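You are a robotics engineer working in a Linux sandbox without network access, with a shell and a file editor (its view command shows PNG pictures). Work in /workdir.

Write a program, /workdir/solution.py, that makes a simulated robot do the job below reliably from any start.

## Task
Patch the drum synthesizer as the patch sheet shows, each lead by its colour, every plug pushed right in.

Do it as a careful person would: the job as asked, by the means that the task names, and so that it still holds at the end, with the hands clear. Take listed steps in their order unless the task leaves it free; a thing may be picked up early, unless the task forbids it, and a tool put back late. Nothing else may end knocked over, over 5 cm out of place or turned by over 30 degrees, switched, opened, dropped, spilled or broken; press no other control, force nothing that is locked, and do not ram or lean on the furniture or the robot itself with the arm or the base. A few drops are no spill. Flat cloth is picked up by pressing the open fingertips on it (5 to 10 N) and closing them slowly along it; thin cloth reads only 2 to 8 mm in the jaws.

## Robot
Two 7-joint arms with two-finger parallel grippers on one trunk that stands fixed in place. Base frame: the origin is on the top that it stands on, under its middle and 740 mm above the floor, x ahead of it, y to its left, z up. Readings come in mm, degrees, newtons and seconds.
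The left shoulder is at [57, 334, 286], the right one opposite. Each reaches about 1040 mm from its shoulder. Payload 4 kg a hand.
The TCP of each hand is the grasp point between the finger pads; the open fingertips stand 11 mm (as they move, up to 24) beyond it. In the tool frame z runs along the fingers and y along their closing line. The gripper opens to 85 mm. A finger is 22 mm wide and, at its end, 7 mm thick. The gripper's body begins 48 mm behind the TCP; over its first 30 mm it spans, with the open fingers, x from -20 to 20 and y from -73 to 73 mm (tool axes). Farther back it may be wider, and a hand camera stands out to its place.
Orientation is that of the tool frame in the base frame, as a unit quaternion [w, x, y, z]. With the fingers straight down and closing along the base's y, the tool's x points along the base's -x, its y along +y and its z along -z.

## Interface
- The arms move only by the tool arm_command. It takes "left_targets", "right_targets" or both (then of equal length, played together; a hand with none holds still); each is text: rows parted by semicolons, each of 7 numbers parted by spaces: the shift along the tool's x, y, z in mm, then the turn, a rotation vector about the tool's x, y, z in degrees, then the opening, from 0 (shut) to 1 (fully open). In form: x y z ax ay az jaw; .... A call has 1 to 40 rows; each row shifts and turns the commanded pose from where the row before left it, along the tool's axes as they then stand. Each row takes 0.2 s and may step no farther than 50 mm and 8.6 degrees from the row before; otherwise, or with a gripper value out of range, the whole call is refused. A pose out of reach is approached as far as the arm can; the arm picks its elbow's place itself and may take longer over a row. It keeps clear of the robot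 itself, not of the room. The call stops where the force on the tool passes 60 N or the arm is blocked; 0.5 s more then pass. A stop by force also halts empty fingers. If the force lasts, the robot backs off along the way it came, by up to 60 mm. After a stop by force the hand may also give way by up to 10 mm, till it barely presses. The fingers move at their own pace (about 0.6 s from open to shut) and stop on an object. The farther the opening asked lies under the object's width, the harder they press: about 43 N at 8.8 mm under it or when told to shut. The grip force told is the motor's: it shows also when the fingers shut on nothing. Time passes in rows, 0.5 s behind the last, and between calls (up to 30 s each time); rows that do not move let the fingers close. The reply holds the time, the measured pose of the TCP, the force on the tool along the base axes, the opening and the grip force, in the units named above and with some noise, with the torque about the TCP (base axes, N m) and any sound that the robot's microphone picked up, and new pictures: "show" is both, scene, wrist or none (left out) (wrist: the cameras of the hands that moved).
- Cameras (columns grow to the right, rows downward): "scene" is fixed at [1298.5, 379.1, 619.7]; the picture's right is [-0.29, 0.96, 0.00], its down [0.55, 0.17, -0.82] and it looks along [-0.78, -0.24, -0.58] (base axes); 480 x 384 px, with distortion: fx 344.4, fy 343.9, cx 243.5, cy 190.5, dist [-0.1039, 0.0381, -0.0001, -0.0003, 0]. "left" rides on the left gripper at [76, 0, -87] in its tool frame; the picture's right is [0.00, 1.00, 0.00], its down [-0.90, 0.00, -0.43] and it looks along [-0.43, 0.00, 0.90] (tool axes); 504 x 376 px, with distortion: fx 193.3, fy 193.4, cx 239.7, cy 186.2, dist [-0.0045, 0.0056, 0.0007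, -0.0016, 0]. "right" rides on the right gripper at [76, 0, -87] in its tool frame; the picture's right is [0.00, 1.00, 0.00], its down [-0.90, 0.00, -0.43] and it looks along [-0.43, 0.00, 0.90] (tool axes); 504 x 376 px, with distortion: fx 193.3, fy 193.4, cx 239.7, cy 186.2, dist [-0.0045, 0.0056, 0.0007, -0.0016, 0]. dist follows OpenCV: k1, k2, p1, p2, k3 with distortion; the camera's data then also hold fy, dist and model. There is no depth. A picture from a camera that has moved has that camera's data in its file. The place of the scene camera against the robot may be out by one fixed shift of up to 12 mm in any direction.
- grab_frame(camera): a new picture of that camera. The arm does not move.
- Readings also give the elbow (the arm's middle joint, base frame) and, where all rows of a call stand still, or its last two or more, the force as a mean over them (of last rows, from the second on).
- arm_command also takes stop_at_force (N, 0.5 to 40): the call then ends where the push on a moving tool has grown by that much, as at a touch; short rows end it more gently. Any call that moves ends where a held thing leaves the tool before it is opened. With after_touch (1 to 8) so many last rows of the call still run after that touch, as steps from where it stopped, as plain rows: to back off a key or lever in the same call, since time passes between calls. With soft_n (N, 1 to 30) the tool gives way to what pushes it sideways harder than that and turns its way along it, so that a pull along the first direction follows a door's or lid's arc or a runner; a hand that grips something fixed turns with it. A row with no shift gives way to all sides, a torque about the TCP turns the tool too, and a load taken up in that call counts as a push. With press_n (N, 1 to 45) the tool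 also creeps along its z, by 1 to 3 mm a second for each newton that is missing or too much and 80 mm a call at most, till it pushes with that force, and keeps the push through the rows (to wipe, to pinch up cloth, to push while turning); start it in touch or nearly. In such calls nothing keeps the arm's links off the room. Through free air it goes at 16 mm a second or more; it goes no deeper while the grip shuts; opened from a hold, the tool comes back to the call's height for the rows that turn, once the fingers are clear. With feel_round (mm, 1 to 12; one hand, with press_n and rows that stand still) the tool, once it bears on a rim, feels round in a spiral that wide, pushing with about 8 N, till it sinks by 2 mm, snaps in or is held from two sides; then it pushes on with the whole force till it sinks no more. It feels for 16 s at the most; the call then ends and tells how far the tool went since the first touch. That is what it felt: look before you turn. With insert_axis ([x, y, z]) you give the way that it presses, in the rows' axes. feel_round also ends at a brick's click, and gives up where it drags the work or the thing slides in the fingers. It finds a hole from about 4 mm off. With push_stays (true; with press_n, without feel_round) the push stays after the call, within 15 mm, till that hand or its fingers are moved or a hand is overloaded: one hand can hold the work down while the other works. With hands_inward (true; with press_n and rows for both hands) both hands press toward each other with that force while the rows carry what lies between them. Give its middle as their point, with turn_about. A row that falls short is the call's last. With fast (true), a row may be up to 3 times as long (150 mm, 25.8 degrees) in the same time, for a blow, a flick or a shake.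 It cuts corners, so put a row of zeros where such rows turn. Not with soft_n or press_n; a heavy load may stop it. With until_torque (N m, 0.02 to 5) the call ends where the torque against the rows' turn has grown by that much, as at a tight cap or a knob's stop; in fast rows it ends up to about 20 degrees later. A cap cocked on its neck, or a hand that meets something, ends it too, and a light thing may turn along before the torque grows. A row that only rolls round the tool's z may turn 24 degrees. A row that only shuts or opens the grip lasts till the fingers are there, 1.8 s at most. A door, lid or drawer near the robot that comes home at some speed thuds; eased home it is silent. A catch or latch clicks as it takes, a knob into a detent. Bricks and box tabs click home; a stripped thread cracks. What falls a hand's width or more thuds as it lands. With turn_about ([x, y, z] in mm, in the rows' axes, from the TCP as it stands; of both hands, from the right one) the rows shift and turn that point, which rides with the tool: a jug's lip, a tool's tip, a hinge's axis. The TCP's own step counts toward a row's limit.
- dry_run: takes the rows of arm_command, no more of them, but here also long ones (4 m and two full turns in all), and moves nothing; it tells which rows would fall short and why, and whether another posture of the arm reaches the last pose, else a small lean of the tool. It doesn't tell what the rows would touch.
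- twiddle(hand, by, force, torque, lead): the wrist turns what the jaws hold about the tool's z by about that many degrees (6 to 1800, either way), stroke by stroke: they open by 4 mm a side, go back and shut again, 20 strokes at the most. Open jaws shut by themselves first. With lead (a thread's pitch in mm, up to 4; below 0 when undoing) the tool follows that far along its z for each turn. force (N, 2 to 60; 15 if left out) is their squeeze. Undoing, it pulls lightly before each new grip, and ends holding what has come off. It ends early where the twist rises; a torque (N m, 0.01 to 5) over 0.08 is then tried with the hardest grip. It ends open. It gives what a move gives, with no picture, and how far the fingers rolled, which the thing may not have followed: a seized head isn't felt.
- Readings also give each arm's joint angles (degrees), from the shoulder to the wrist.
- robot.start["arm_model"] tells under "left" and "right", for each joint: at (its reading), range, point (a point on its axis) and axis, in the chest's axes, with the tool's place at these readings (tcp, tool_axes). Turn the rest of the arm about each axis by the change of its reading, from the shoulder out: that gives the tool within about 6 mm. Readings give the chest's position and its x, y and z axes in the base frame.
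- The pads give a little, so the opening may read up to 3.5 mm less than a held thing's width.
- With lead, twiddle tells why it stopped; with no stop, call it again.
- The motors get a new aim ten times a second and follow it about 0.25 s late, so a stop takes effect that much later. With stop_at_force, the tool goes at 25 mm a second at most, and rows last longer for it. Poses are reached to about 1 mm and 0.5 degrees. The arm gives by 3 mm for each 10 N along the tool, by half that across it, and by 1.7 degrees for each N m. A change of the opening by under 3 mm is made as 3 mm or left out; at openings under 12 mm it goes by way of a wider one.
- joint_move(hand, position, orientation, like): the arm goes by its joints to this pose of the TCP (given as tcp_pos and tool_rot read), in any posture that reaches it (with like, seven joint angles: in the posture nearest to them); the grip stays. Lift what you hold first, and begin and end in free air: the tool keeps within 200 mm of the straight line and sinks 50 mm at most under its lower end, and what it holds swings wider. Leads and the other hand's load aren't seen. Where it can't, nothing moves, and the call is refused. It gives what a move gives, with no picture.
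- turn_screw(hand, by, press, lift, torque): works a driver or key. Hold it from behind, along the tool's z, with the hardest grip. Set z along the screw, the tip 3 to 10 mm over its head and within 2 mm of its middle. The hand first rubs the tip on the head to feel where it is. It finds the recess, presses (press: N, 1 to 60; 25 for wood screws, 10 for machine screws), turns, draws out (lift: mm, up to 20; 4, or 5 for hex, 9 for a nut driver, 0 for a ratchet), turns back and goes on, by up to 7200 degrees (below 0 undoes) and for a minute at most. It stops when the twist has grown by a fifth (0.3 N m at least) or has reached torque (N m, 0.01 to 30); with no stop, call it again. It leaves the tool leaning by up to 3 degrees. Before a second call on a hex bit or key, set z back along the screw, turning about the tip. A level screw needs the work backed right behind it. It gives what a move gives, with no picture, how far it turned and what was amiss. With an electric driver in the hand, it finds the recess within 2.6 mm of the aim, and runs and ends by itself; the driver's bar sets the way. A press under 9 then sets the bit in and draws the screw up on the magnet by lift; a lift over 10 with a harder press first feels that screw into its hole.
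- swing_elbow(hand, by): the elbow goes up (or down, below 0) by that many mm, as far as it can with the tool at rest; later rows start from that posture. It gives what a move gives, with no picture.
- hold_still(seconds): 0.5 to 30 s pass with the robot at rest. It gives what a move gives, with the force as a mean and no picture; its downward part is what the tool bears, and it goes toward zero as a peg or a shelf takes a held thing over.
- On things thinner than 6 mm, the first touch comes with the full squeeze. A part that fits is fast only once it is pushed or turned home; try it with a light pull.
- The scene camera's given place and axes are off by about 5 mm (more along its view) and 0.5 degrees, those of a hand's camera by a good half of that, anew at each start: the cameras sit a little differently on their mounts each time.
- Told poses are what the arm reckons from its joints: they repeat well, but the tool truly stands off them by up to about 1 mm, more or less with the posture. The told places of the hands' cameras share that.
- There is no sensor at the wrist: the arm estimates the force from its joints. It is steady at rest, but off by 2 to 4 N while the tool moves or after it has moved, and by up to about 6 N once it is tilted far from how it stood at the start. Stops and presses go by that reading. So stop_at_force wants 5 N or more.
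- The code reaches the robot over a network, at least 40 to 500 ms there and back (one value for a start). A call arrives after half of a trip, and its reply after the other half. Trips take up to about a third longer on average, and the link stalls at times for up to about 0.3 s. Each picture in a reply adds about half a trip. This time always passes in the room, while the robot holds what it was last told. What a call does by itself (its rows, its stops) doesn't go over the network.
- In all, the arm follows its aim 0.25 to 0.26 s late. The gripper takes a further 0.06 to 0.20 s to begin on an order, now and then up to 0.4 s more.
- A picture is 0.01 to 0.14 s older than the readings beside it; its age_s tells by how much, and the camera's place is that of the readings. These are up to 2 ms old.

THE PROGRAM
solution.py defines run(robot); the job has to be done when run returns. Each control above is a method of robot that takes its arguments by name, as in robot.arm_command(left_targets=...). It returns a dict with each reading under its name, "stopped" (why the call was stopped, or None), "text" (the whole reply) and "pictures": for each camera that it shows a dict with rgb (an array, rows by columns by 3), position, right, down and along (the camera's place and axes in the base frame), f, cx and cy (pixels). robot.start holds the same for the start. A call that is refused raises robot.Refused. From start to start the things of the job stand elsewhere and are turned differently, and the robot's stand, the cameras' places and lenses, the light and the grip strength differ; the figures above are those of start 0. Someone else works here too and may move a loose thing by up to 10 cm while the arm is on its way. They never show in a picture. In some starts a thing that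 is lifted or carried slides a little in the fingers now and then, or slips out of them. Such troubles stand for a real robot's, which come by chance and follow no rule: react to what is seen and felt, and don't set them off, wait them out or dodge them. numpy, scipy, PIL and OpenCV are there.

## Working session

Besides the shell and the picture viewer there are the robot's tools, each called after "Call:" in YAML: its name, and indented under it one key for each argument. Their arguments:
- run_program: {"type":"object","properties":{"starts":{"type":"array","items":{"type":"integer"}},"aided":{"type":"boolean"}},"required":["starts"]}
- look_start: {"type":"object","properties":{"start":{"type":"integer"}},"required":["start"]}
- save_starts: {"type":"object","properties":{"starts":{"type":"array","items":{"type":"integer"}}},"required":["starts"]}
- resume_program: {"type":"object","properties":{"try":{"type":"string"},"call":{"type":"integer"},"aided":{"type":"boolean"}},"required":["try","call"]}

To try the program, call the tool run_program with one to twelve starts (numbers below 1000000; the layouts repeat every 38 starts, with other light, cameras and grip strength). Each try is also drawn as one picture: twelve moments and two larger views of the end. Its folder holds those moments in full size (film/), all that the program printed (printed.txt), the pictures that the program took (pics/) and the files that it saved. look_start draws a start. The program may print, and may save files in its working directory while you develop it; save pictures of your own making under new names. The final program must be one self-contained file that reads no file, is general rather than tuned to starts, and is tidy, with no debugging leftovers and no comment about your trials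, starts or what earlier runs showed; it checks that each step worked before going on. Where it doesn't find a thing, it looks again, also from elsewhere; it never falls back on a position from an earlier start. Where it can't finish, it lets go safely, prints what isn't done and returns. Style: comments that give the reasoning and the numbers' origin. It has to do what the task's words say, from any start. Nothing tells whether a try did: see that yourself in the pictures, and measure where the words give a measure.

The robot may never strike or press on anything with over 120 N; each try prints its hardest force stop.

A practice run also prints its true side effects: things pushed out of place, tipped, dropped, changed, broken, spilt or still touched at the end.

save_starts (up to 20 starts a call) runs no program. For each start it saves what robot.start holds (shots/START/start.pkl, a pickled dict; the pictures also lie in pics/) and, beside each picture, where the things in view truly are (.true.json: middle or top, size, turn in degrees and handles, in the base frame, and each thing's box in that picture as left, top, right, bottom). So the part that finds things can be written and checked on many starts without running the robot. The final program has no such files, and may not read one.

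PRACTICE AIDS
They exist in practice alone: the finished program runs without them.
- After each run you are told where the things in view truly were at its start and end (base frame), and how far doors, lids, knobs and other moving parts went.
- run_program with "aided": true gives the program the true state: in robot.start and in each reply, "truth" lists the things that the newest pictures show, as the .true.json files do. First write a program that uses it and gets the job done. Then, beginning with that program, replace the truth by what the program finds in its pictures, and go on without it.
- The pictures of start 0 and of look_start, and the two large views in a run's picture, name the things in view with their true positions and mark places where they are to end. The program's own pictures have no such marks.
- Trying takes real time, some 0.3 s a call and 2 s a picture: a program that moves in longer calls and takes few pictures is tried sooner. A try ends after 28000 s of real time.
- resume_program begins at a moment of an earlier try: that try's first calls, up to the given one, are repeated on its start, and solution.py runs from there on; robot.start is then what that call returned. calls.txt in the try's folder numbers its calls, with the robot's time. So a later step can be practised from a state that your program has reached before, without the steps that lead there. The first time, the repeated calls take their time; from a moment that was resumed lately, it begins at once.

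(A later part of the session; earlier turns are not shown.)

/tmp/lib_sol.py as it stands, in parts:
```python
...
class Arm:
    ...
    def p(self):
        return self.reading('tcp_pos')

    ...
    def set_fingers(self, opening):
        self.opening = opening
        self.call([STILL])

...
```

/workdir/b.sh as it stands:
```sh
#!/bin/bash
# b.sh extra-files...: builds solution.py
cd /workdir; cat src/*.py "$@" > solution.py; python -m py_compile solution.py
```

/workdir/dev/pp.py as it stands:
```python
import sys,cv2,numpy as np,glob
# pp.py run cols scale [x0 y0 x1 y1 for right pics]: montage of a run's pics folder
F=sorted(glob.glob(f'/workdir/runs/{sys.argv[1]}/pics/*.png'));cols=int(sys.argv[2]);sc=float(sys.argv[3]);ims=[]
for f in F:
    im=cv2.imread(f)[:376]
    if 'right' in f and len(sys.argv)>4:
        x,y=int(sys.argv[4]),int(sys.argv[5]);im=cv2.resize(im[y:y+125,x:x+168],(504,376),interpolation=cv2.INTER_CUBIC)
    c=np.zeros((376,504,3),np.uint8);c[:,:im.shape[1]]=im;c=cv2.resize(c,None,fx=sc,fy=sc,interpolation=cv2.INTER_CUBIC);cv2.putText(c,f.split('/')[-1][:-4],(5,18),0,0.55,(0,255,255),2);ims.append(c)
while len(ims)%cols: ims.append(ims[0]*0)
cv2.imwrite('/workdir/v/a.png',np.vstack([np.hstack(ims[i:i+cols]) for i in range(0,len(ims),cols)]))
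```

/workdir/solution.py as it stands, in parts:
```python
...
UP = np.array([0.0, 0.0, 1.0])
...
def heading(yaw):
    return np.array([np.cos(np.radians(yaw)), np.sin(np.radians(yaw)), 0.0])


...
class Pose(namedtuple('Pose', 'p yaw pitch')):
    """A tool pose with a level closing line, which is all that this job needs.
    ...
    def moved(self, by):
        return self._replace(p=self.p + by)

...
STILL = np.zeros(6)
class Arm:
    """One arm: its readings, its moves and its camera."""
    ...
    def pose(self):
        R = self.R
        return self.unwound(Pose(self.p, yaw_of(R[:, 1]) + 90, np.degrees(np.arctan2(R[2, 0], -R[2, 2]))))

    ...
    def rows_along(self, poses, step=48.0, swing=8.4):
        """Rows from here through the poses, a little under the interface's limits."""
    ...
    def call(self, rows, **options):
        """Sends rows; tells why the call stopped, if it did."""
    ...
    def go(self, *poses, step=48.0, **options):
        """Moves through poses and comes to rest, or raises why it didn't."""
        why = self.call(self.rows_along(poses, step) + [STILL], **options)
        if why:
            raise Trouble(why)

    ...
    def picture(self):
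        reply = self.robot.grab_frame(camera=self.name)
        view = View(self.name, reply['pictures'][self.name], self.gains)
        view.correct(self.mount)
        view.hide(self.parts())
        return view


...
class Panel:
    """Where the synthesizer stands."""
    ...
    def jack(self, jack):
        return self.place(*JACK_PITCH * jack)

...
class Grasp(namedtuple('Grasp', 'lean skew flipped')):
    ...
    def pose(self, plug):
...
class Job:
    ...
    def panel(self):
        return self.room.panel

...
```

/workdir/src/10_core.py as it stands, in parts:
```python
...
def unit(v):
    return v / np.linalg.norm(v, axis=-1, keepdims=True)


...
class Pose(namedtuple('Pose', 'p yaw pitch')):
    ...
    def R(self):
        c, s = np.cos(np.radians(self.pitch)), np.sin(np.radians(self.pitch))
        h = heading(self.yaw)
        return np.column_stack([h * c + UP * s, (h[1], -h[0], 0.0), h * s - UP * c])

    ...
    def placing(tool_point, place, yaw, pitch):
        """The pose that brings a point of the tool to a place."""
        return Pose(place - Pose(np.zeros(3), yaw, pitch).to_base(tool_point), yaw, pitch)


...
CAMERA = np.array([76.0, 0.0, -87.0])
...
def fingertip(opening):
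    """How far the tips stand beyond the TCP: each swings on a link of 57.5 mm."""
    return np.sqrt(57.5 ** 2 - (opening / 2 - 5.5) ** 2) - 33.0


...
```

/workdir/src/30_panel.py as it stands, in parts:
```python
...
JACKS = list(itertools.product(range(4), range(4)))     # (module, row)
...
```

View /workdir/v/a.png

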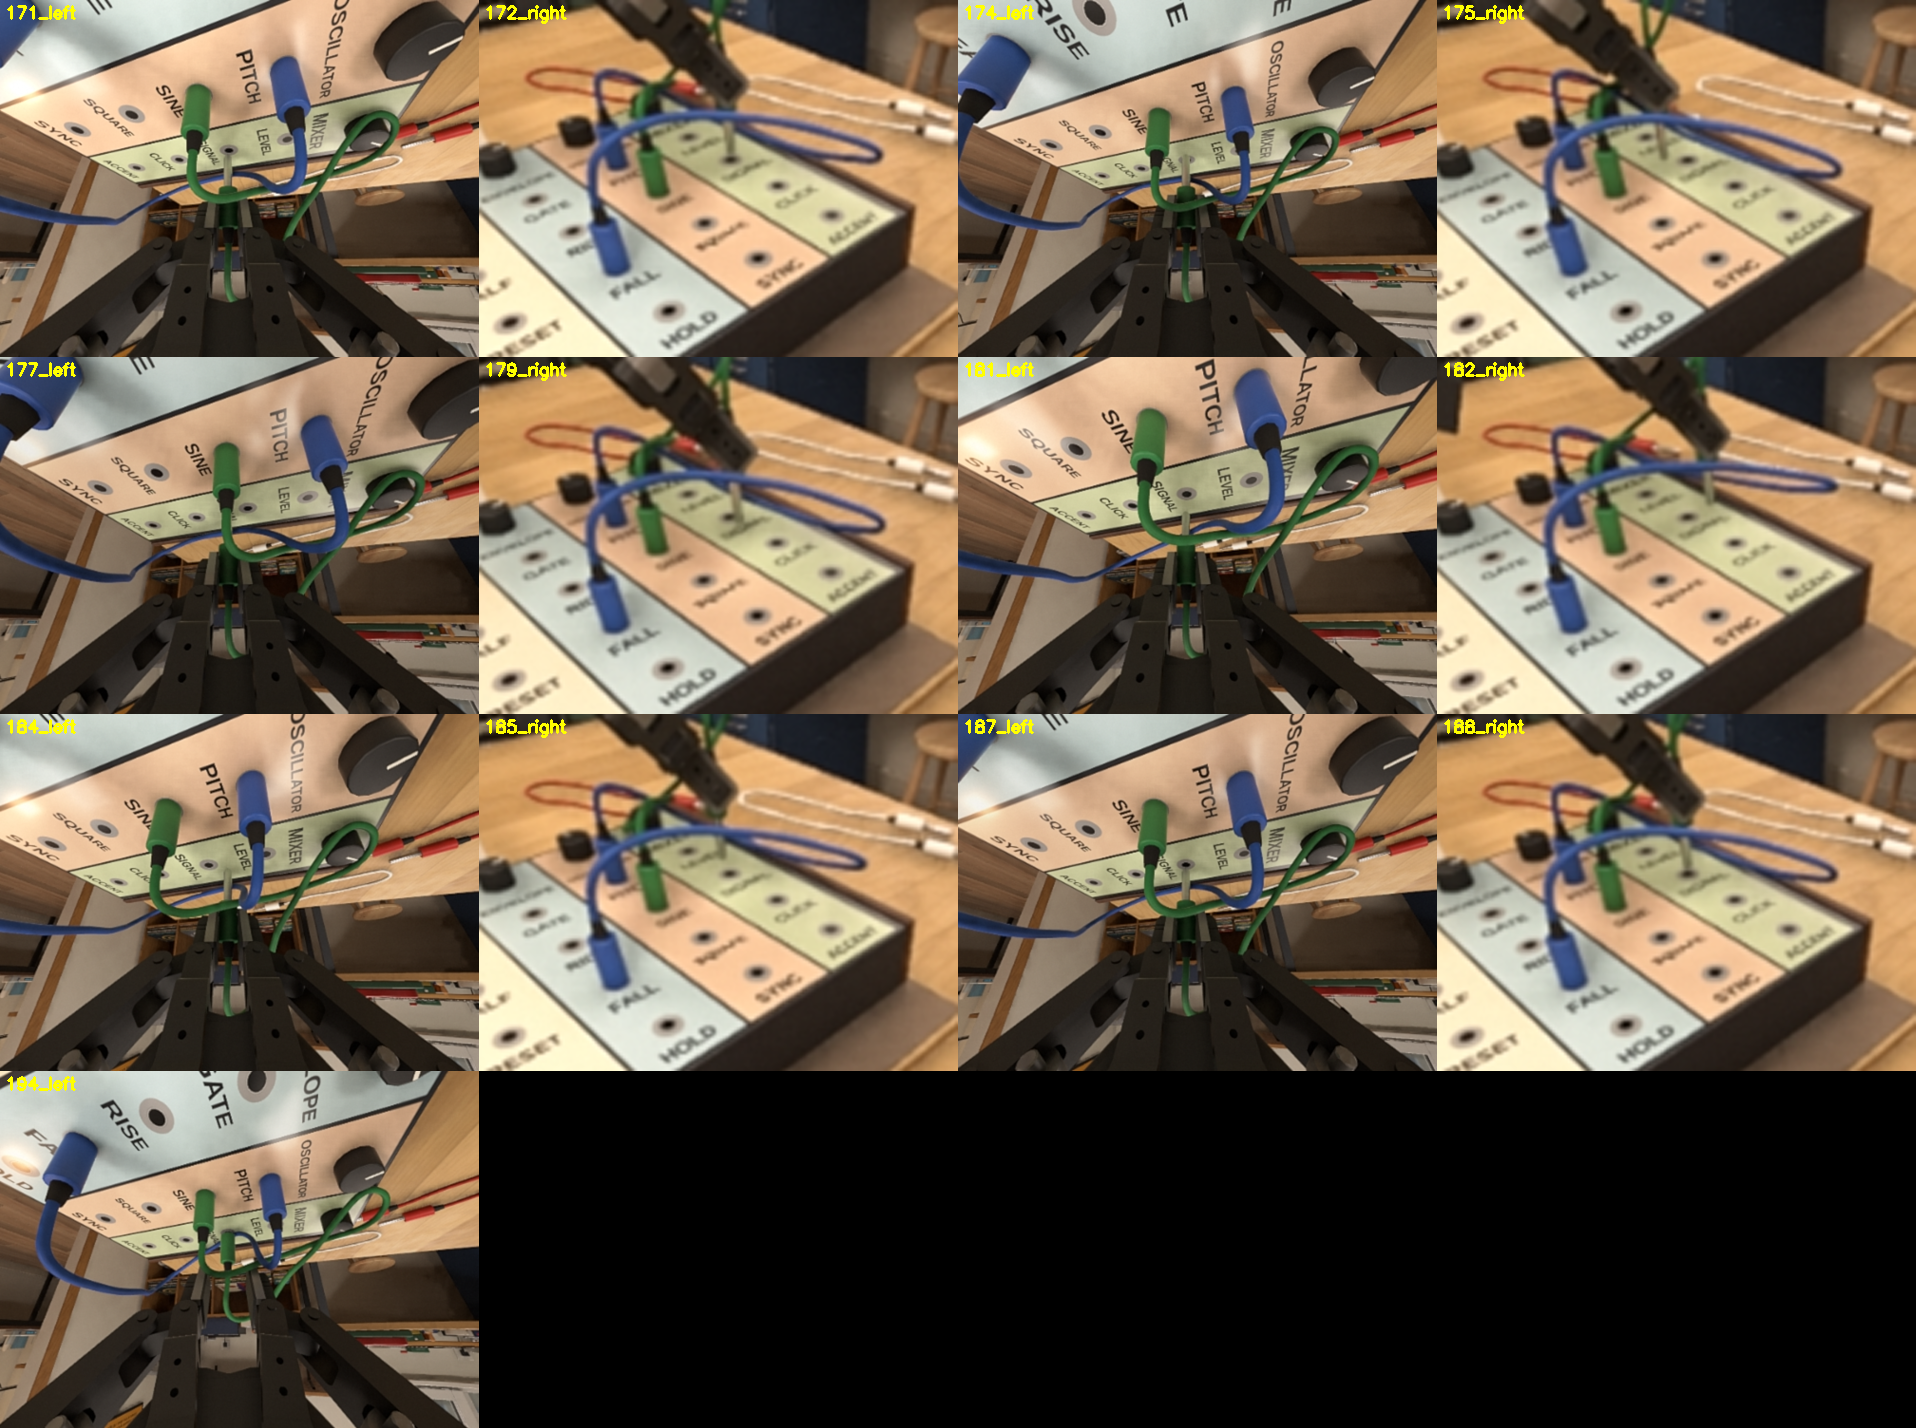

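```bash
cd /workdir && cat > dev/e5.py <<'EOF'

def run(robot):
    np.set_printoptions(precision=1,suppress=True,linewidth=250)
    rd=dict(robot.start);hand=Arm(robot,'left',rd);w=Arm(robot,'right',rd);panel=Panel((496.4,123.6,61),46.96);place=panel.jack((3,1))
    hand.opening=0
    post=Pose(np.array([713.,-64,138]),w.pose.yaw,70)
    w.go(post)
    here=hand.pose
    for d in (6,9,12,14,16,18,20):
        why=hand.call(hand.rows_along([here.moved(UP*d)],step=1)+[STILL]);print(d,why,hand.force,hand.p-here.p)
        if d in (6,14): w.picture()
    c=here.moved(UP*30)
    hand.go(c.moved(UP*130),step=20)
    hand.picture();w.picture()
    hand.go(c,step=12)
    hand.picture();w.picture()
    for a in (180,90,0,270):
        s=c.moved(heading(c.yaw+a)*20)
        hand.go(c.moved(UP*110),s.moved(UP*110),step=25)
        hand.go(s,step=15)
        hand.go(c,step=8);print(a,hand.force)
        hand.picture();w.picture()
    print(rd['time'])
EOF
cat src/*.py dev/e5.py > solution.py
```

```text
(no output)
```

Call:
resume_program:
  try: "009_start0"
  call: 138

```text
start 0: the program ran to its end; ended at 261 s after 36 calls; force stops 0; side effects: ds green lead a is still touched; picture: runs/012_start0/film.png
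truly, at the start (base frame, mm): synth lead middle [455.0, 479.0, 3.0]; synth lead plug middle [593.0, 407.0, 7.0], turned 69.0 degrees; synth lead plug middle [564.0, 459.0, 7.0], turned 69.0 degrees; synth lead middle [424.0, 43.0, 14.0]; synth lead plug middle [524.0, -75.0, 18.0], turned 47.0 degrees; synth lead plug middle [517.0, -15.0, 18.0], turned 47.0 degrees; synth lead middle [321.0, -66.0, 14.0]; synth lead plug middle [422.0, -184.0, 18.0], turned 47.0 degrees; synth lead plug middle [414.0, -125.0, 18.0], turned 47.0 degrees; synth lead middle [372.0, -11.0, 14.0]; synth lead plug middle [473.0, -129.0, 18.0], turned 47.0 degrees; synth lead plug middle [465.0, -70.0, 18.0], turned 47.0 degrees; synth lead middle [690.0, 449.0, 3.0]; synth lead plug middle [817.0, 359.0, 7.0], turned 61.0 degrees; synth lead plug middle [795.0, 415.0, 7.0], turned 61.0 degrees; synth lead middle [269.0, -120.0, 14.0]
truly, at the end (base frame, mm): synth lead middle [455.0, 479.0, 3.0]; synth lead plug middle [593.0, 407.0, 7.0], turned 69.0 degrees; synth lead plug middle [564.0, 459.0, 7.0], turned 69.0 degrees; synth lead middle [660.0, 164.0, 101.0]; synth lead plug middle [573.0, 205.0, 65.0], turned -117.0 degrees; synth lead plug middle [602.0, 101.0, 65.0], turned -50.0 degrees; synth lead middle [321.0, -66.0, 14.0]; synth lead plug middle [422.0, -184.0, 18.0], turned 47.0 degrees; synth lead plug middle [414.0, -125.0, 18.0], turned 47.0 degrees; synth lead middle [624.0, 248.0, 107.0]; synth lead plug middle [645.0, 214.0, 99.0], turned -175.0 degrees; synth lead plug middle [606.0, 173.0, 65.0], turned -50.0 degrees; synth lead middle [690.0, 449.0, 3.0]; synth lead plug middle [817.0, 359.0, 7.0], turned 61.0 degrees; synth lead plug middle [795.0, 415.0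, 7.0], turned 61.0 degrees; synth lead middle [269.0, -120.0, 14.0]
6 None [ 1.9 -0.5 -8.2] [ 0.3 -0.1  0.3]
9 None [  4.9  -0.5 -16.3] [ 0.3 -0.1  4.1]
12 None [-1.1  0.  -1.9] [ 0.1 -0.1 22.4]
14 None [0.7 0.2 2.8] [-0.4 -0.6 16. ]
16 None [-2.3  0.   3.3] [ 0.4  0.1 15.4]
18 None [ 1.2 -0.2 -0.3] [ 0.1  0.1 15.5]
20 None [ 1.9  0.3 -2.9] [-0.4 -0.3 19. ]
180 [ 0.3  0.8 -1.5]
90 [-1.  -0.9 -1.3]
0 [-1.4 -0.5 -1.3]
270 [-1.7  1.6 -0.6]
260.6
```

```bash
cd /workdir && python dev/pp.py 012_start0 4 0.95 120 70
```

```text
(no output)
```

View /workdir/v/a.png

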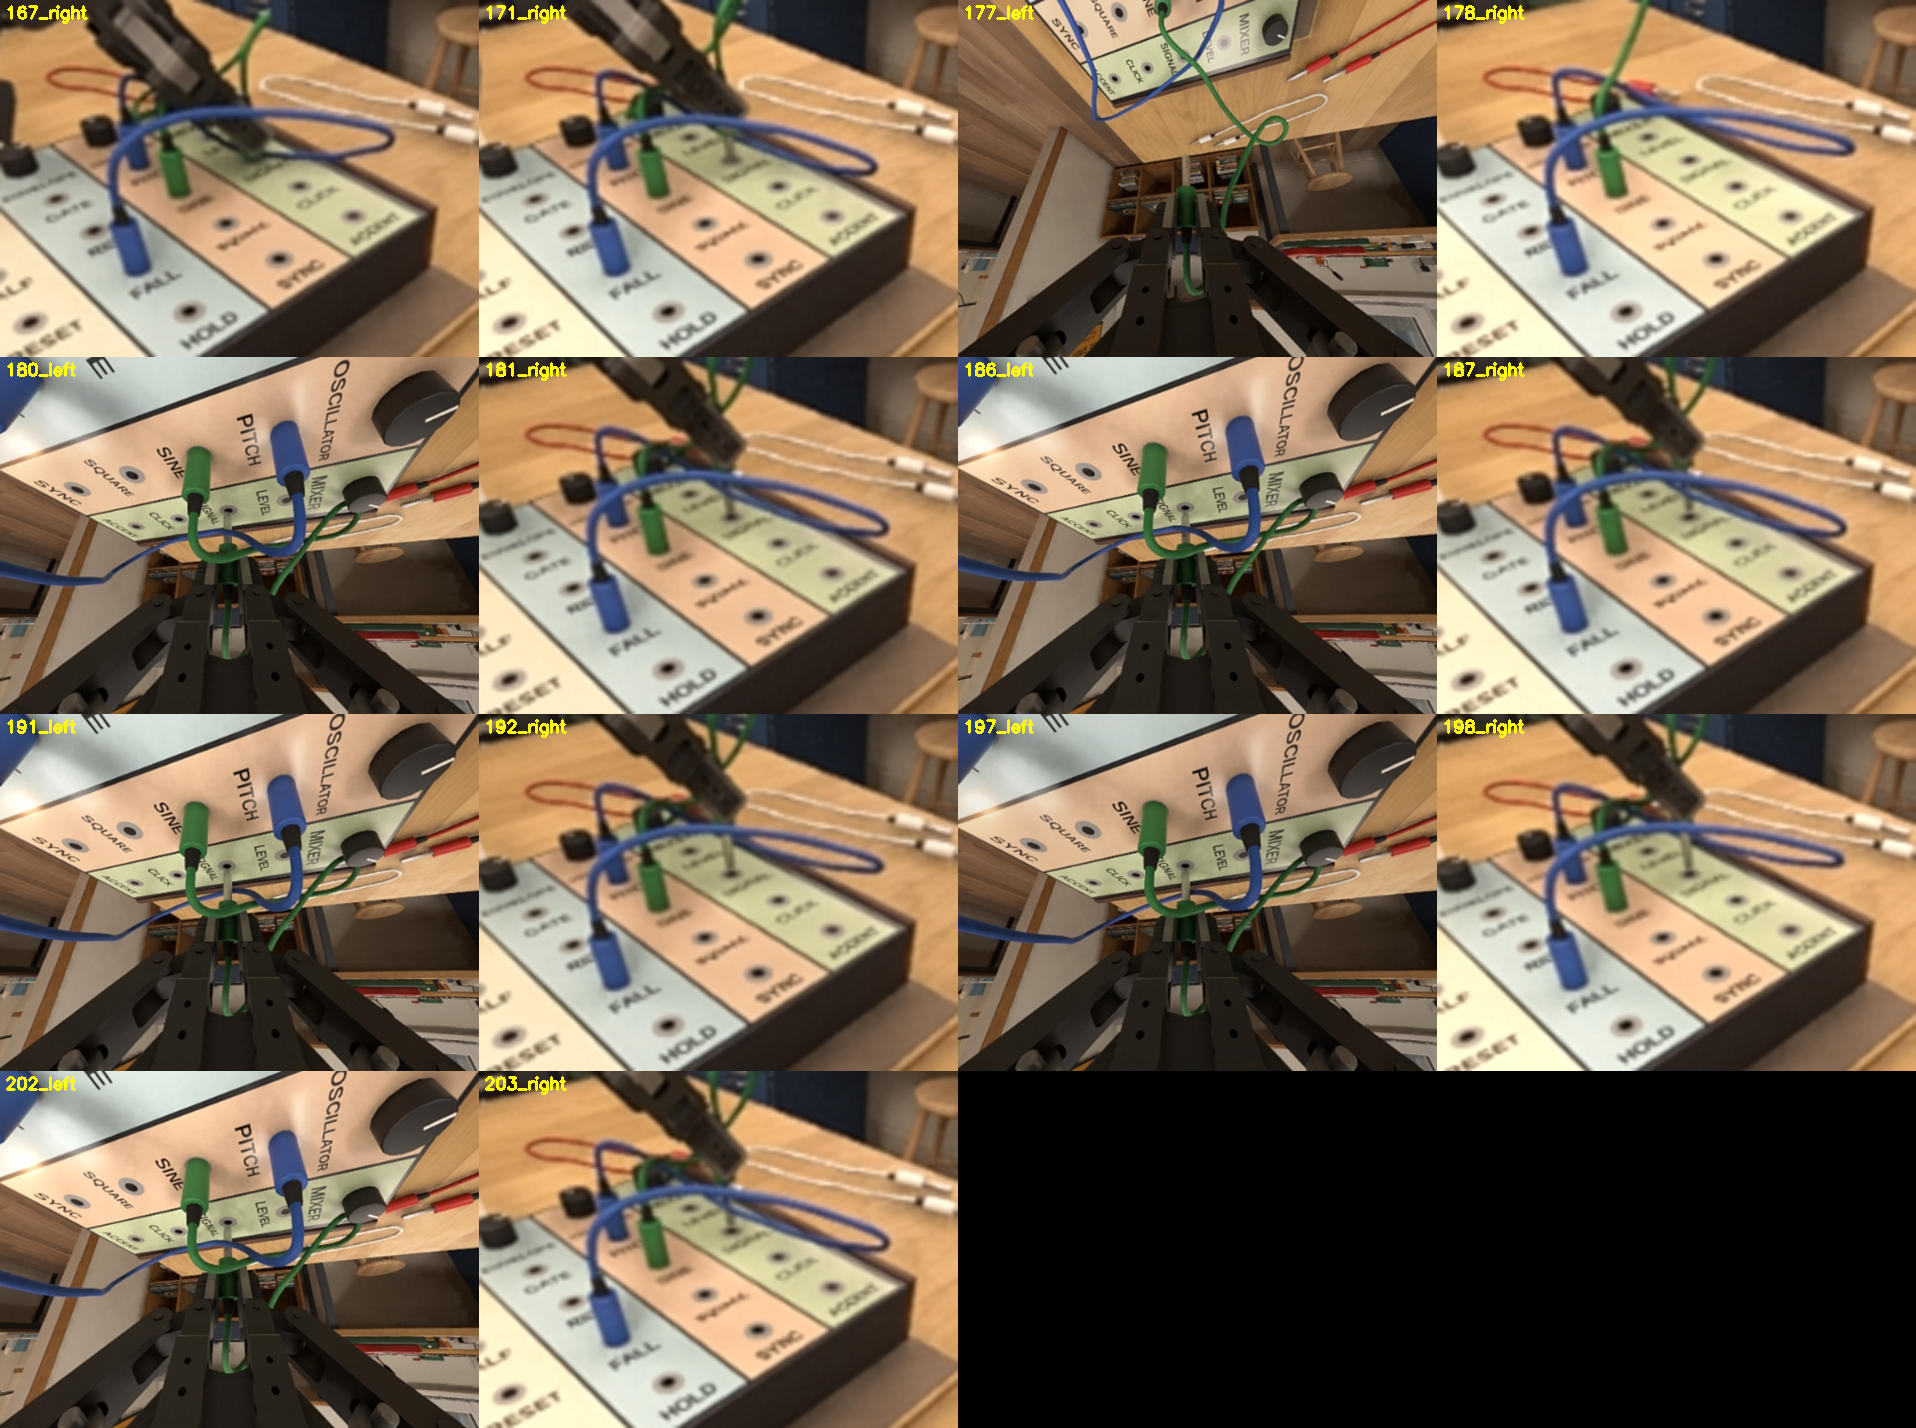

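```bash
cd /workdir && cat > dev/e5.py <<'EOF'

def run(robot):
    np.set_printoptions(precision=1,suppress=True,linewidth=250)
    rd=dict(robot.start);hand=Arm(robot,'left',rd);w=Arm(robot,'right',rd);panel=Panel((496.4,123.6,61),46.96);place=panel.jack((3,1))
    hand.opening=0
    post=Pose(np.array([713.,-64,138]),w.pose.yaw,70)
    w.go(post)
    here=hand.pose
    tip=(place-UP*26-here.p)@here.R
    ax=-UP@hand.R
    rows=[np.r_[0,0,0,ax*a] for a in [8]*3+[-8]*6+[8]*6+[-8]*6+[8]*3]
    why=hand.call(rows,press_n=40,insert_axis=ax.tolist(),turn_about=tip.tolist())
    print('twist',why,hand.heard,hand.p-here.p,hand.pose,hand.force)
    hand.picture()
    if 'snap' in hand.heard: return
    def at(off,z,dyaw=0): return Pose.placing(tip,place+off+UP*z,here.yaw+dyaw,here.pitch)
    hand.go(at(0,3),step=5)
    d=unit(panel.right-panel.front)
    for s in (1,-1):
        hand.go(at(0,100),at(-s*d*25,100),at(-s*d*25,3),step=20)
        hand.go(at(s*d*45,3),step=10);print(hand.force)
        w.picture()
        hand.go(at(0,3),step=10)
        hand.picture();w.picture()
        hand.go(at(0,3,35));hand.picture()
        hand.go(at(0,3))
    print(rd['time'])
EOF
./b.sh dev/e5.py dev/rec.py
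```

```text
(no output)
```

Call:
resume_program:
  try: "009_start0"
  call: 138

```text
start 0: the program ran to its end; ended at 224 s after 3 calls; force stops 0; side effects: ds green lead a is still touched; ds blue lead is still touched; ds green lead is still touched; picture: runs/013_start0/film.png
truly, at the start (base frame, mm): synth lead middle [455.0, 479.0, 3.0]; synth lead plug middle [593.0, 407.0, 7.0], turned 69.0 degrees; synth lead plug middle [564.0, 459.0, 7.0], turned 69.0 degrees; synth lead middle [424.0, 43.0, 14.0]; synth lead plug middle [524.0, -75.0, 18.0], turned 47.0 degrees; synth lead plug middle [517.0, -15.0, 18.0], turned 47.0 degrees; synth lead middle [321.0, -66.0, 14.0]; synth lead plug middle [422.0, -184.0, 18.0], turned 47.0 degrees; synth lead plug middle [414.0, -125.0, 18.0], turned 47.0 degrees; synth lead middle [372.0, -11.0, 14.0]; synth lead plug middle [473.0, -129.0, 18.0], turned 47.0 degrees; synth lead plug middle [465.0, -70.0, 18.0], turned 47.0 degrees; synth lead middle [690.0, 449.0, 3.0]; synth lead plug middle [817.0, 359.0, 7.0], turned 61.0 degrees; synth lead plug middle [795.0, 415.0, 7.0], turned 61.0 degrees; synth lead middle [269.0, -120.0, 14.0]
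truly, at the end (base frame, mm): synth lead middle [455.0, 479.0, 3.0]; synth lead plug middle [593.0, 407.0, 7.0], turned 69.0 degrees; synth lead plug middle [564.0, 459.0, 7.0], turned 69.0 degrees; synth lead middle [655.0, 179.0, 101.0]; synth lead plug middle [573.0, 205.0, 65.0], turned -117.0 degrees; synth lead plug middle [602.0, 101.0, 65.0], turned -50.0 degrees; synth lead middle [321.0, -66.0, 14.0]; synth lead plug middle [422.0, -184.0, 18.0], turned 47.0 degrees; synth lead plug middle [414.0, -125.0, 18.0], turned 47.0 degrees; synth lead middle [612.0, 244.0, 91.0]; synth lead plug middle [645.0, 214.0, 66.0], turned -177.0 degrees; synth lead plug middle [607.0, 173.0, 65.0], turned -50.0 degrees; synth lead middle [690.0, 449.0, 3.0]; synth lead plug middle [817.0, 359.0, 7.0], turned 61.0 degrees; synth lead plug middle [795.0, 415.0, 7.0], turned 61.0 degrees; synth lead middle [269.0, -120.0, 14.0]
0 troubles; twist None heard: snap [ 1.5  0.2 -5.3] Pose(p=array([637.5, 209.4,  88.8]), yaw=np.float64(-149.3928533532665), pitch=np.float64(-39.668187778939014)) [-12.7   2.   36.6] ; real 45 cpu 0
```

```bash
cd /workdir && python dev/pp.py 013_start0 3 1.2 120 70
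```

```text
(no output)
```

View /workdir/v/a.png

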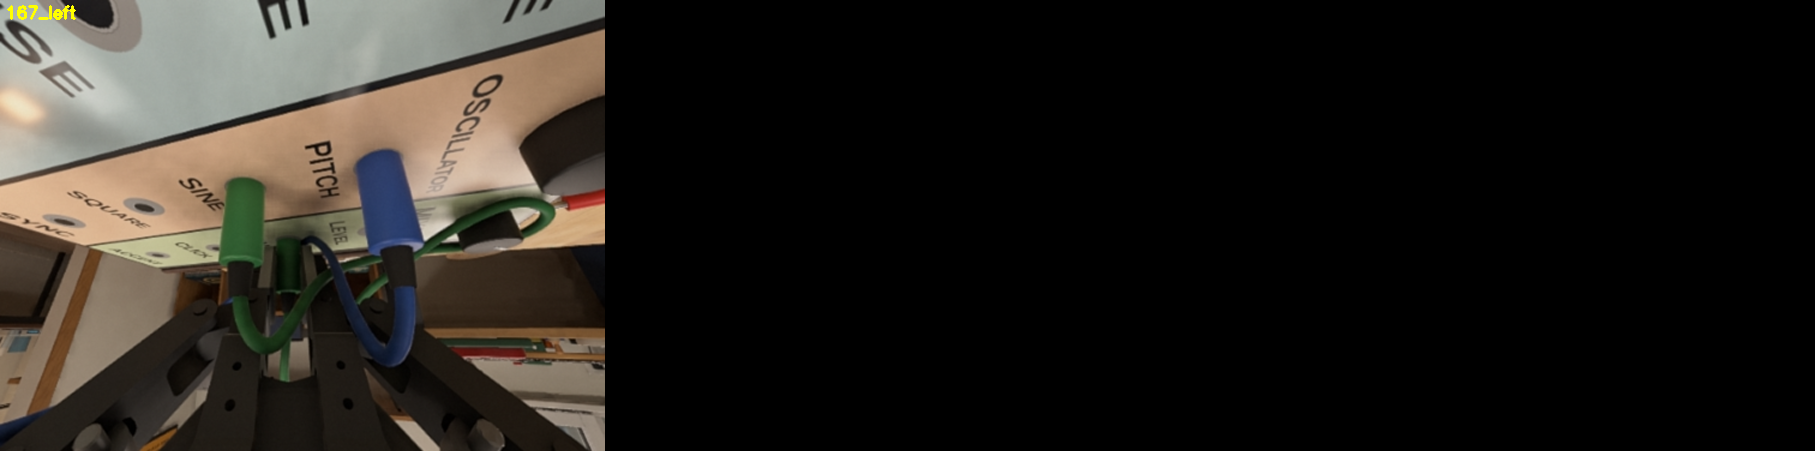

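```bash
cd /workdir && cat > dev/e5.py <<'EOF'

def run(robot):
    np.set_printoptions(precision=1,suppress=True,linewidth=250)
    rd=dict(robot.start);hand=Arm(robot,'left',rd);w=Arm(robot,'right',rd);panel=Panel((496.4,123.6,61),46.96)
    place=min((panel.jack(j) for j in JACKS),key=lambda p:np.linalg.norm(p-hand.p))
    hand.opening=0
    here=hand.pose
    tip=(place-UP*26-here.p)@here.R
    for k in range(6):
        ax=-UP@hand.R
        s=(-1)**k
        rows=[np.r_[0,0,0,ax*a*s] for a in [8]*3+[-8]*3]
        why=hand.call(rows,press_n=40,insert_axis=ax.tolist(),turn_about=((place-hand.p)@hand.R).tolist())
        print('twist',why,hand.heard,hand.p-here.p,np.round(hand.pose[1:]),hand.force,rd['time'])
        if 'snap' in hand.heard: break
    hand.picture()
    hand.set_fingers(26);here=hand.pose
    for d in (40,120):
        hand.call(hand.rows_along([here.moved(-here.R[:,2]*d)],step=5),stop_at_force=7)
        hand.picture()
    hand.go(Pose.placing(CAMERA,place+panel.right*70+UP*170,panel.yaw-90,15))
    hand.picture()
EOF
./b.sh dev/e5.py
```

```text
(no output)
```

Call:
resume_program:
  try: "009_start0"
  call: 138

```text
start 0: the program ran to its end; ended at 233 s after 10 calls; force stops 0; side effects: none; picture: runs/014_start0/film.png
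truly, at the start (base frame, mm): synth lead middle [455.0, 479.0, 3.0]; synth lead plug middle [593.0, 407.0, 7.0], turned 69.0 degrees; synth lead plug middle [564.0, 459.0, 7.0], turned 69.0 degrees; synth lead middle [424.0, 43.0, 14.0]; synth lead plug middle [524.0, -75.0, 18.0], turned 47.0 degrees; synth lead plug middle [517.0, -15.0, 18.0], turned 47.0 degrees; synth lead middle [321.0, -66.0, 14.0]; synth lead plug middle [422.0, -184.0, 18.0], turned 47.0 degrees; synth lead plug middle [414.0, -125.0, 18.0], turned 47.0 degrees; synth lead middle [372.0, -11.0, 14.0]; synth lead plug middle [473.0, -129.0, 18.0], turned 47.0 degrees; synth lead plug middle [465.0, -70.0, 18.0], turned 47.0 degrees; synth lead middle [690.0, 449.0, 3.0]; synth lead plug middle [817.0, 359.0, 7.0], turned 61.0 degrees; synth lead plug middle [795.0, 415.0, 7.0], turned 61.0 degrees; synth lead middle [269.0, -120.0, 14.0]
truly, at the end (base frame, mm): synth lead middle [455.0, 479.0, 3.0]; synth lead plug middle [593.0, 407.0, 7.0], turned 69.0 degrees; synth lead plug middle [564.0, 459.0, 7.0], turned 69.0 degrees; synth lead middle [654.0, 178.0, 100.0]; synth lead plug middle [573.0, 205.0, 65.0], turned -117.0 degrees; synth lead plug middle [602.0, 101.0, 65.0], turned -50.0 degrees; synth lead middle [321.0, -66.0, 14.0]; synth lead plug middle [422.0, -184.0, 18.0], turned 47.0 degrees; synth lead plug middle [414.0, -125.0, 18.0], turned 47.0 degrees; synth lead middle [613.0, 247.0, 95.0]; synth lead plug middle [645.0, 214.0, 68.0], turned -171.0 degrees; synth lead plug middle [607.0, 173.0, 65.0], turned -50.0 degrees; synth lead middle [690.0, 449.0, 3.0]; synth lead plug middle [817.0, 359.0, 7.0], turned 61.0 degrees; synth lead plug middle [795.0, 415.0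, 7.0], turned 61.0 degrees; synth lead middle [269.0, -120.0, 14.0]
twist None  [ 0.3 -0.4 -2.2] [-150.  -39.] [-16.6   4.4  38.5] 218.3
twist None heard: snap [ 0.4 -0.5 -4.4] [-149.  -40.] [-13.4   1.6  37.8] 220.1
```

Call:
resume_program:
  try: "009_start0"
  call: 331

```text
start 0: the program ran to its end; ended at 509 s after 9 calls; force stops 0; side effects: ds purple lead is still touched; picture: runs/015_start0/film.png
truly, at the start (base frame, mm): synth lead middle [455.0, 479.0, 3.0]; synth lead plug middle [593.0, 407.0, 7.0], turned 69.0 degrees; synth lead plug middle [564.0, 459.0, 7.0], turned 69.0 degrees; synth lead middle [424.0, 43.0, 14.0]; synth lead plug middle [524.0, -75.0, 18.0], turned 47.0 degrees; synth lead plug middle [517.0, -15.0, 18.0], turned 47.0 degrees; synth lead middle [321.0, -66.0, 14.0]; synth lead plug middle [422.0, -184.0, 18.0], turned 47.0 degrees; synth lead plug middle [414.0, -125.0, 18.0], turned 47.0 degrees; synth lead middle [372.0, -11.0, 14.0]; synth lead plug middle [473.0, -129.0, 18.0], turned 47.0 degrees; synth lead plug middle [465.0, -70.0, 18.0], turned 47.0 degrees; synth lead middle [690.0, 449.0, 3.0]; synth lead plug middle [817.0, 359.0, 7.0], turned 61.0 degrees; synth lead plug middle [795.0, 415.0, 7.0], turned 61.0 degrees; synth lead middle [269.0, -120.0, 14.0]
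truly, at the end (base frame, mm): synth lead middle [455.0, 479.0, 3.0]; synth lead plug middle [593.0, 407.0, 7.0], turned 69.0 degrees; synth lead plug middle [564.0, 459.0, 7.0], turned 69.0 degrees; synth lead middle [656.0, 171.0, 78.0]; synth lead plug middle [573.0, 205.0, 65.0], turned -118.0 degrees; synth lead plug middle [602.0, 101.0, 65.0], turned -52.0 degrees; synth lead middle [588.0, 230.0, 112.0]; synth lead plug middle [612.0, 246.0, 65.0], turned -82.0 degrees; synth lead plug middle [568.0, 132.0, 65.0], turned -38.0 degrees; synth lead middle [598.0, 240.0, 91.0]; synth lead plug middle [645.0, 214.0, 69.0], turned -173.0 degrees; synth lead plug middle [607.0, 173.0, 65.0], turned -51.0 degrees; synth lead middle [690.0, 449.0, 3.0]; synth lead plug middle [817.0, 359.0, 7.0], turned 61.0 degrees; synth lead plug middle [795.0, 415.0, 7.0], turned 61.0 degrees; synth lead middle [691.0, 217.0, 106.0]
twist None heard: snap [ 0.6  0.2 -3.1] [-163.  -38.] [-17.2   3.6  38.8] 495.6
```

```bash
cd /workdir && python dev/pp.py 014_start0 4 0.95 && cp v/a.png v/b.png && python dev/pp.py 015_start0 4 0.95 && python -c "
import cv2,numpy as np
cv2.imwrite('v/a.png',np.vstack([cv2.imread('v/b.png'),cv2.imread('v/a.png')]))"
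```

```text
(no output)
```

View /workdir/v/a.png

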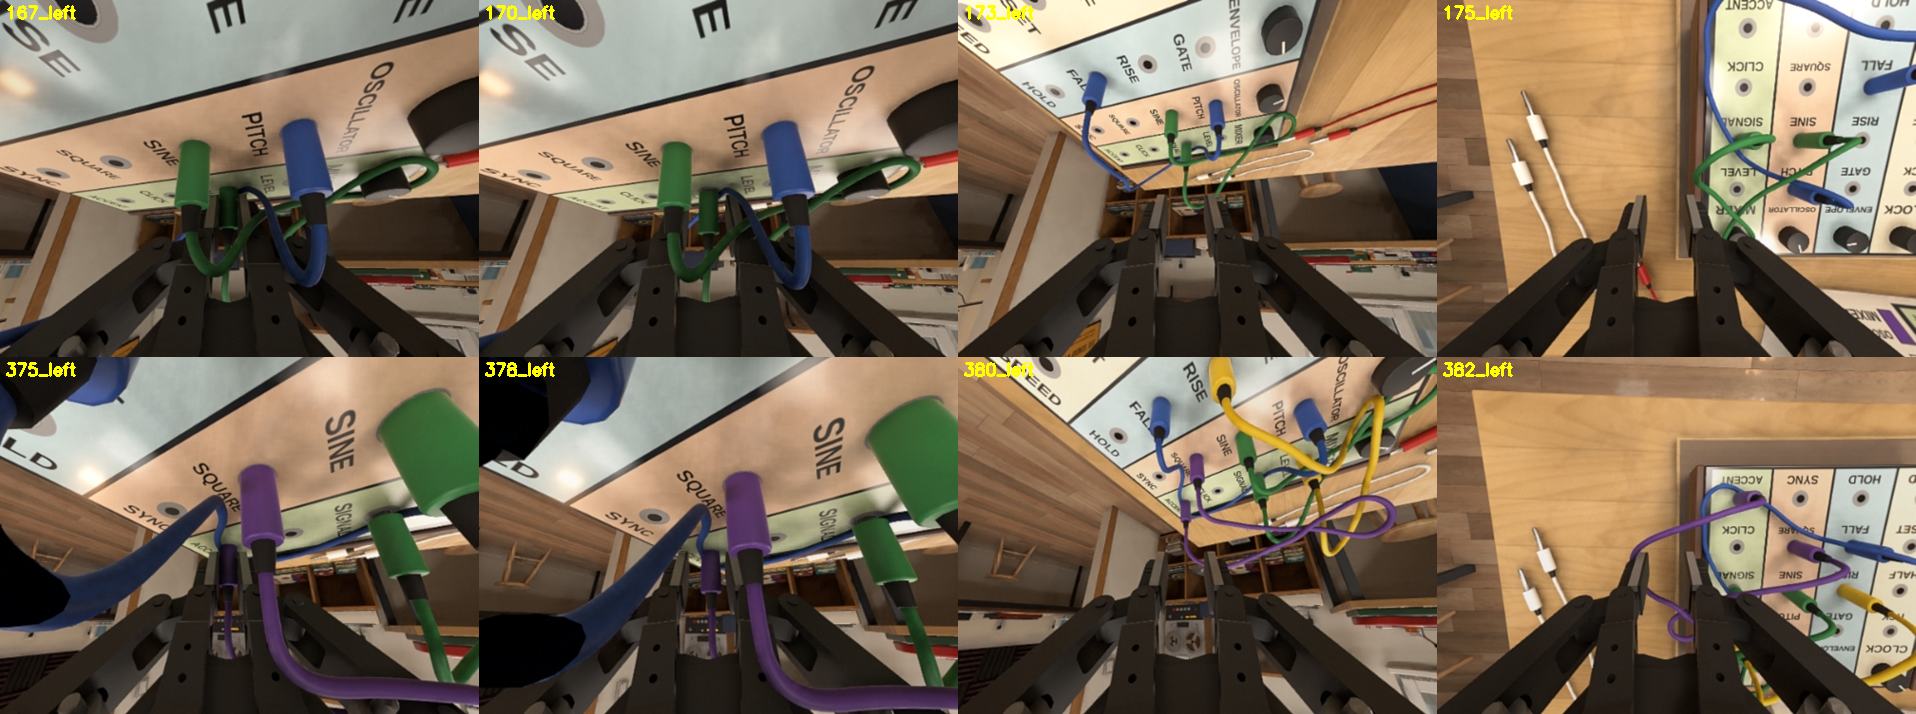

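```bash
cd /workdir && cat > dev/e5.py <<'EOF'

def run(robot):
    np.set_printoptions(precision=1,suppress=True,linewidth=250)
    rd=dict(robot.start);hand=Arm(robot,'left',rd);w=Arm(robot,'right',rd);panel=Panel((496.4,123.6,61),46.96)
    place=min((panel.jack(j) for j in JACKS),key=lambda p:np.linalg.norm(p-hand.p))
    def tr():
        r=robot.grab_frame(camera='left')
        print([t['centre'] for t in r['truth'] if 'plug' in t['name'] and np.linalg.norm(np.array(t['centre'])[:2]-place[:2])<30])
    hand.set_fingers(20);here=hand.pose
    hand.go(here.moved(-here.R[:,2]*50),step=15)
    A=heading(92)
    def at(a,z): return Pose.placing((0,0,fingertip(20)),place+A*a+UP*z,-88,0)
    hand.go(at(-12,60),step=15);tr()
    why=hand.call(hand.rows_along([at(-12,-2)],step=5)+[STILL],stop_at_force=6);print(why,hand.force,hand.p-at(-12,0).p)
    z=hand.p[2]-at(-12,0).p[2]+1.5
    hand.go(at(-12,z));tr()
    for a in (-4,2,8,14):
        why=hand.call(hand.rows_along([at(a,z)],step=3)+[STILL],stop_at_force=10);print(a,why,hand.heard,hand.force,hand.p-at(a,0).p);tr()
    hand.go(at(0,z),at(0,32),step=10);tr()
    hand.set_fingers(0)
    why=hand.call([STILL]*8,press_n=35);print(why,hand.heard,hand.width,hand.force,hand.p-at(0,0).p)
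    hand.set_fingers(20)
    hand.go(at(0,90),step=15);tr()
    hand.go(Pose.placing(CAMERA,place+panel.right*70+UP*200,panel.yaw-90,15))
    tr()
EOF
./b.sh dev/e5.py
```

```text
(no output)
```

Call:
resume_program:
  try: "009_start0"
  call: 138
  aided: true

```text
start 0: the program ran to its end; ended at 243 s after 24 calls; force stops 0; side effects: none; picture: runs/016_start0/film.png
truly, at the start (base frame, mm): synth lead middle [455.0, 479.0, 3.0]; synth lead plug middle [593.0, 407.0, 7.0], turned 69.0 degrees; synth lead plug middle [564.0, 459.0, 7.0], turned 69.0 degrees; synth lead middle [424.0, 43.0, 14.0]; synth lead plug middle [524.0, -75.0, 18.0], turned 47.0 degrees; synth lead plug middle [517.0, -15.0, 18.0], turned 47.0 degrees; synth lead middle [321.0, -66.0, 14.0]; synth lead plug middle [422.0, -184.0, 18.0], turned 47.0 degrees; synth lead plug middle [414.0, -125.0, 18.0], turned 47.0 degrees; synth lead middle [372.0, -11.0, 14.0]; synth lead plug middle [473.0, -129.0, 18.0], turned 47.0 degrees; synth lead plug middle [465.0, -70.0, 18.0], turned 47.0 degrees; synth lead middle [690.0, 449.0, 3.0]; synth lead plug middle [817.0, 359.0, 7.0], turned 61.0 degrees; synth lead plug middle [795.0, 415.0, 7.0], turned 61.0 degrees; synth lead middle [269.0, -120.0, 14.0]
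truly, at the end (base frame, mm): synth lead middle [455.0, 479.0, 3.0]; synth lead plug middle [593.0, 407.0, 7.0], turned 69.0 degrees; synth lead plug middle [564.0, 459.0, 7.0], turned 69.0 degrees; synth lead middle [653.0, 178.0, 97.0]; synth lead plug middle [573.0, 205.0, 65.0], turned -117.0 degrees; synth lead plug middle [602.0, 101.0, 65.0], turned -50.0 degrees; synth lead middle [321.0, -66.0, 14.0]; synth lead plug middle [422.0, -184.0, 18.0], turned 47.0 degrees; synth lead plug middle [414.0, -125.0, 18.0], turned 47.0 degrees; synth lead middle [601.0, 245.0, 96.0]; synth lead plug middle [645.0, 214.0, 65.0], turned -173.0 degrees; synth lead plug middle [607.0, 173.0, 65.0], turned -50.0 degrees; synth lead middle [690.0, 449.0, 3.0]; synth lead plug middle [817.0, 359.0, 7.0], turned 61.0 degrees; synth lead plug middle [795.0, 415.0, 7.0], turned 61.0 degrees; synth lead middle [269.0, -120.0, 14.0]
[[645.0, 214.0, 69.0]]
None [0.9 1.8 3.5] [ 0.3 -0.2 -0.1]
[[645.0, 214.0, 69.0]]
-4 None  [ 1.  -3.5 -0.4] [-1.  -2.8  1. ]
[[645.0, 214.0, 69.0]]
2 None  [-0.7 -1.6  0. ] [1.  2.6 1.4]
[[645.0, 214.0, 69.0]]
8 None  [-1.3 -0.9  0.1] [ 0.1 -0.5  1.9]
[[645.0, 214.0, 69.0]]
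14 None  [-0.5 -1.5 -0.3] [0.5 0.9 1.7]
[[645.0, 214.0, 69.0]]
[[645.0, 214.0, 69.0]]
None heard: snap 7.6 [-10.8   4.8  35.5] [ 0.7 -1.1 28.1]
[[645.0, 214.0, 65.0]]
[[645.0, 214.0, 65.0]]
```

```bash
cd /workdir && python dev/pp.py 016_start0 3 1.2
```

```text
(no output)
```

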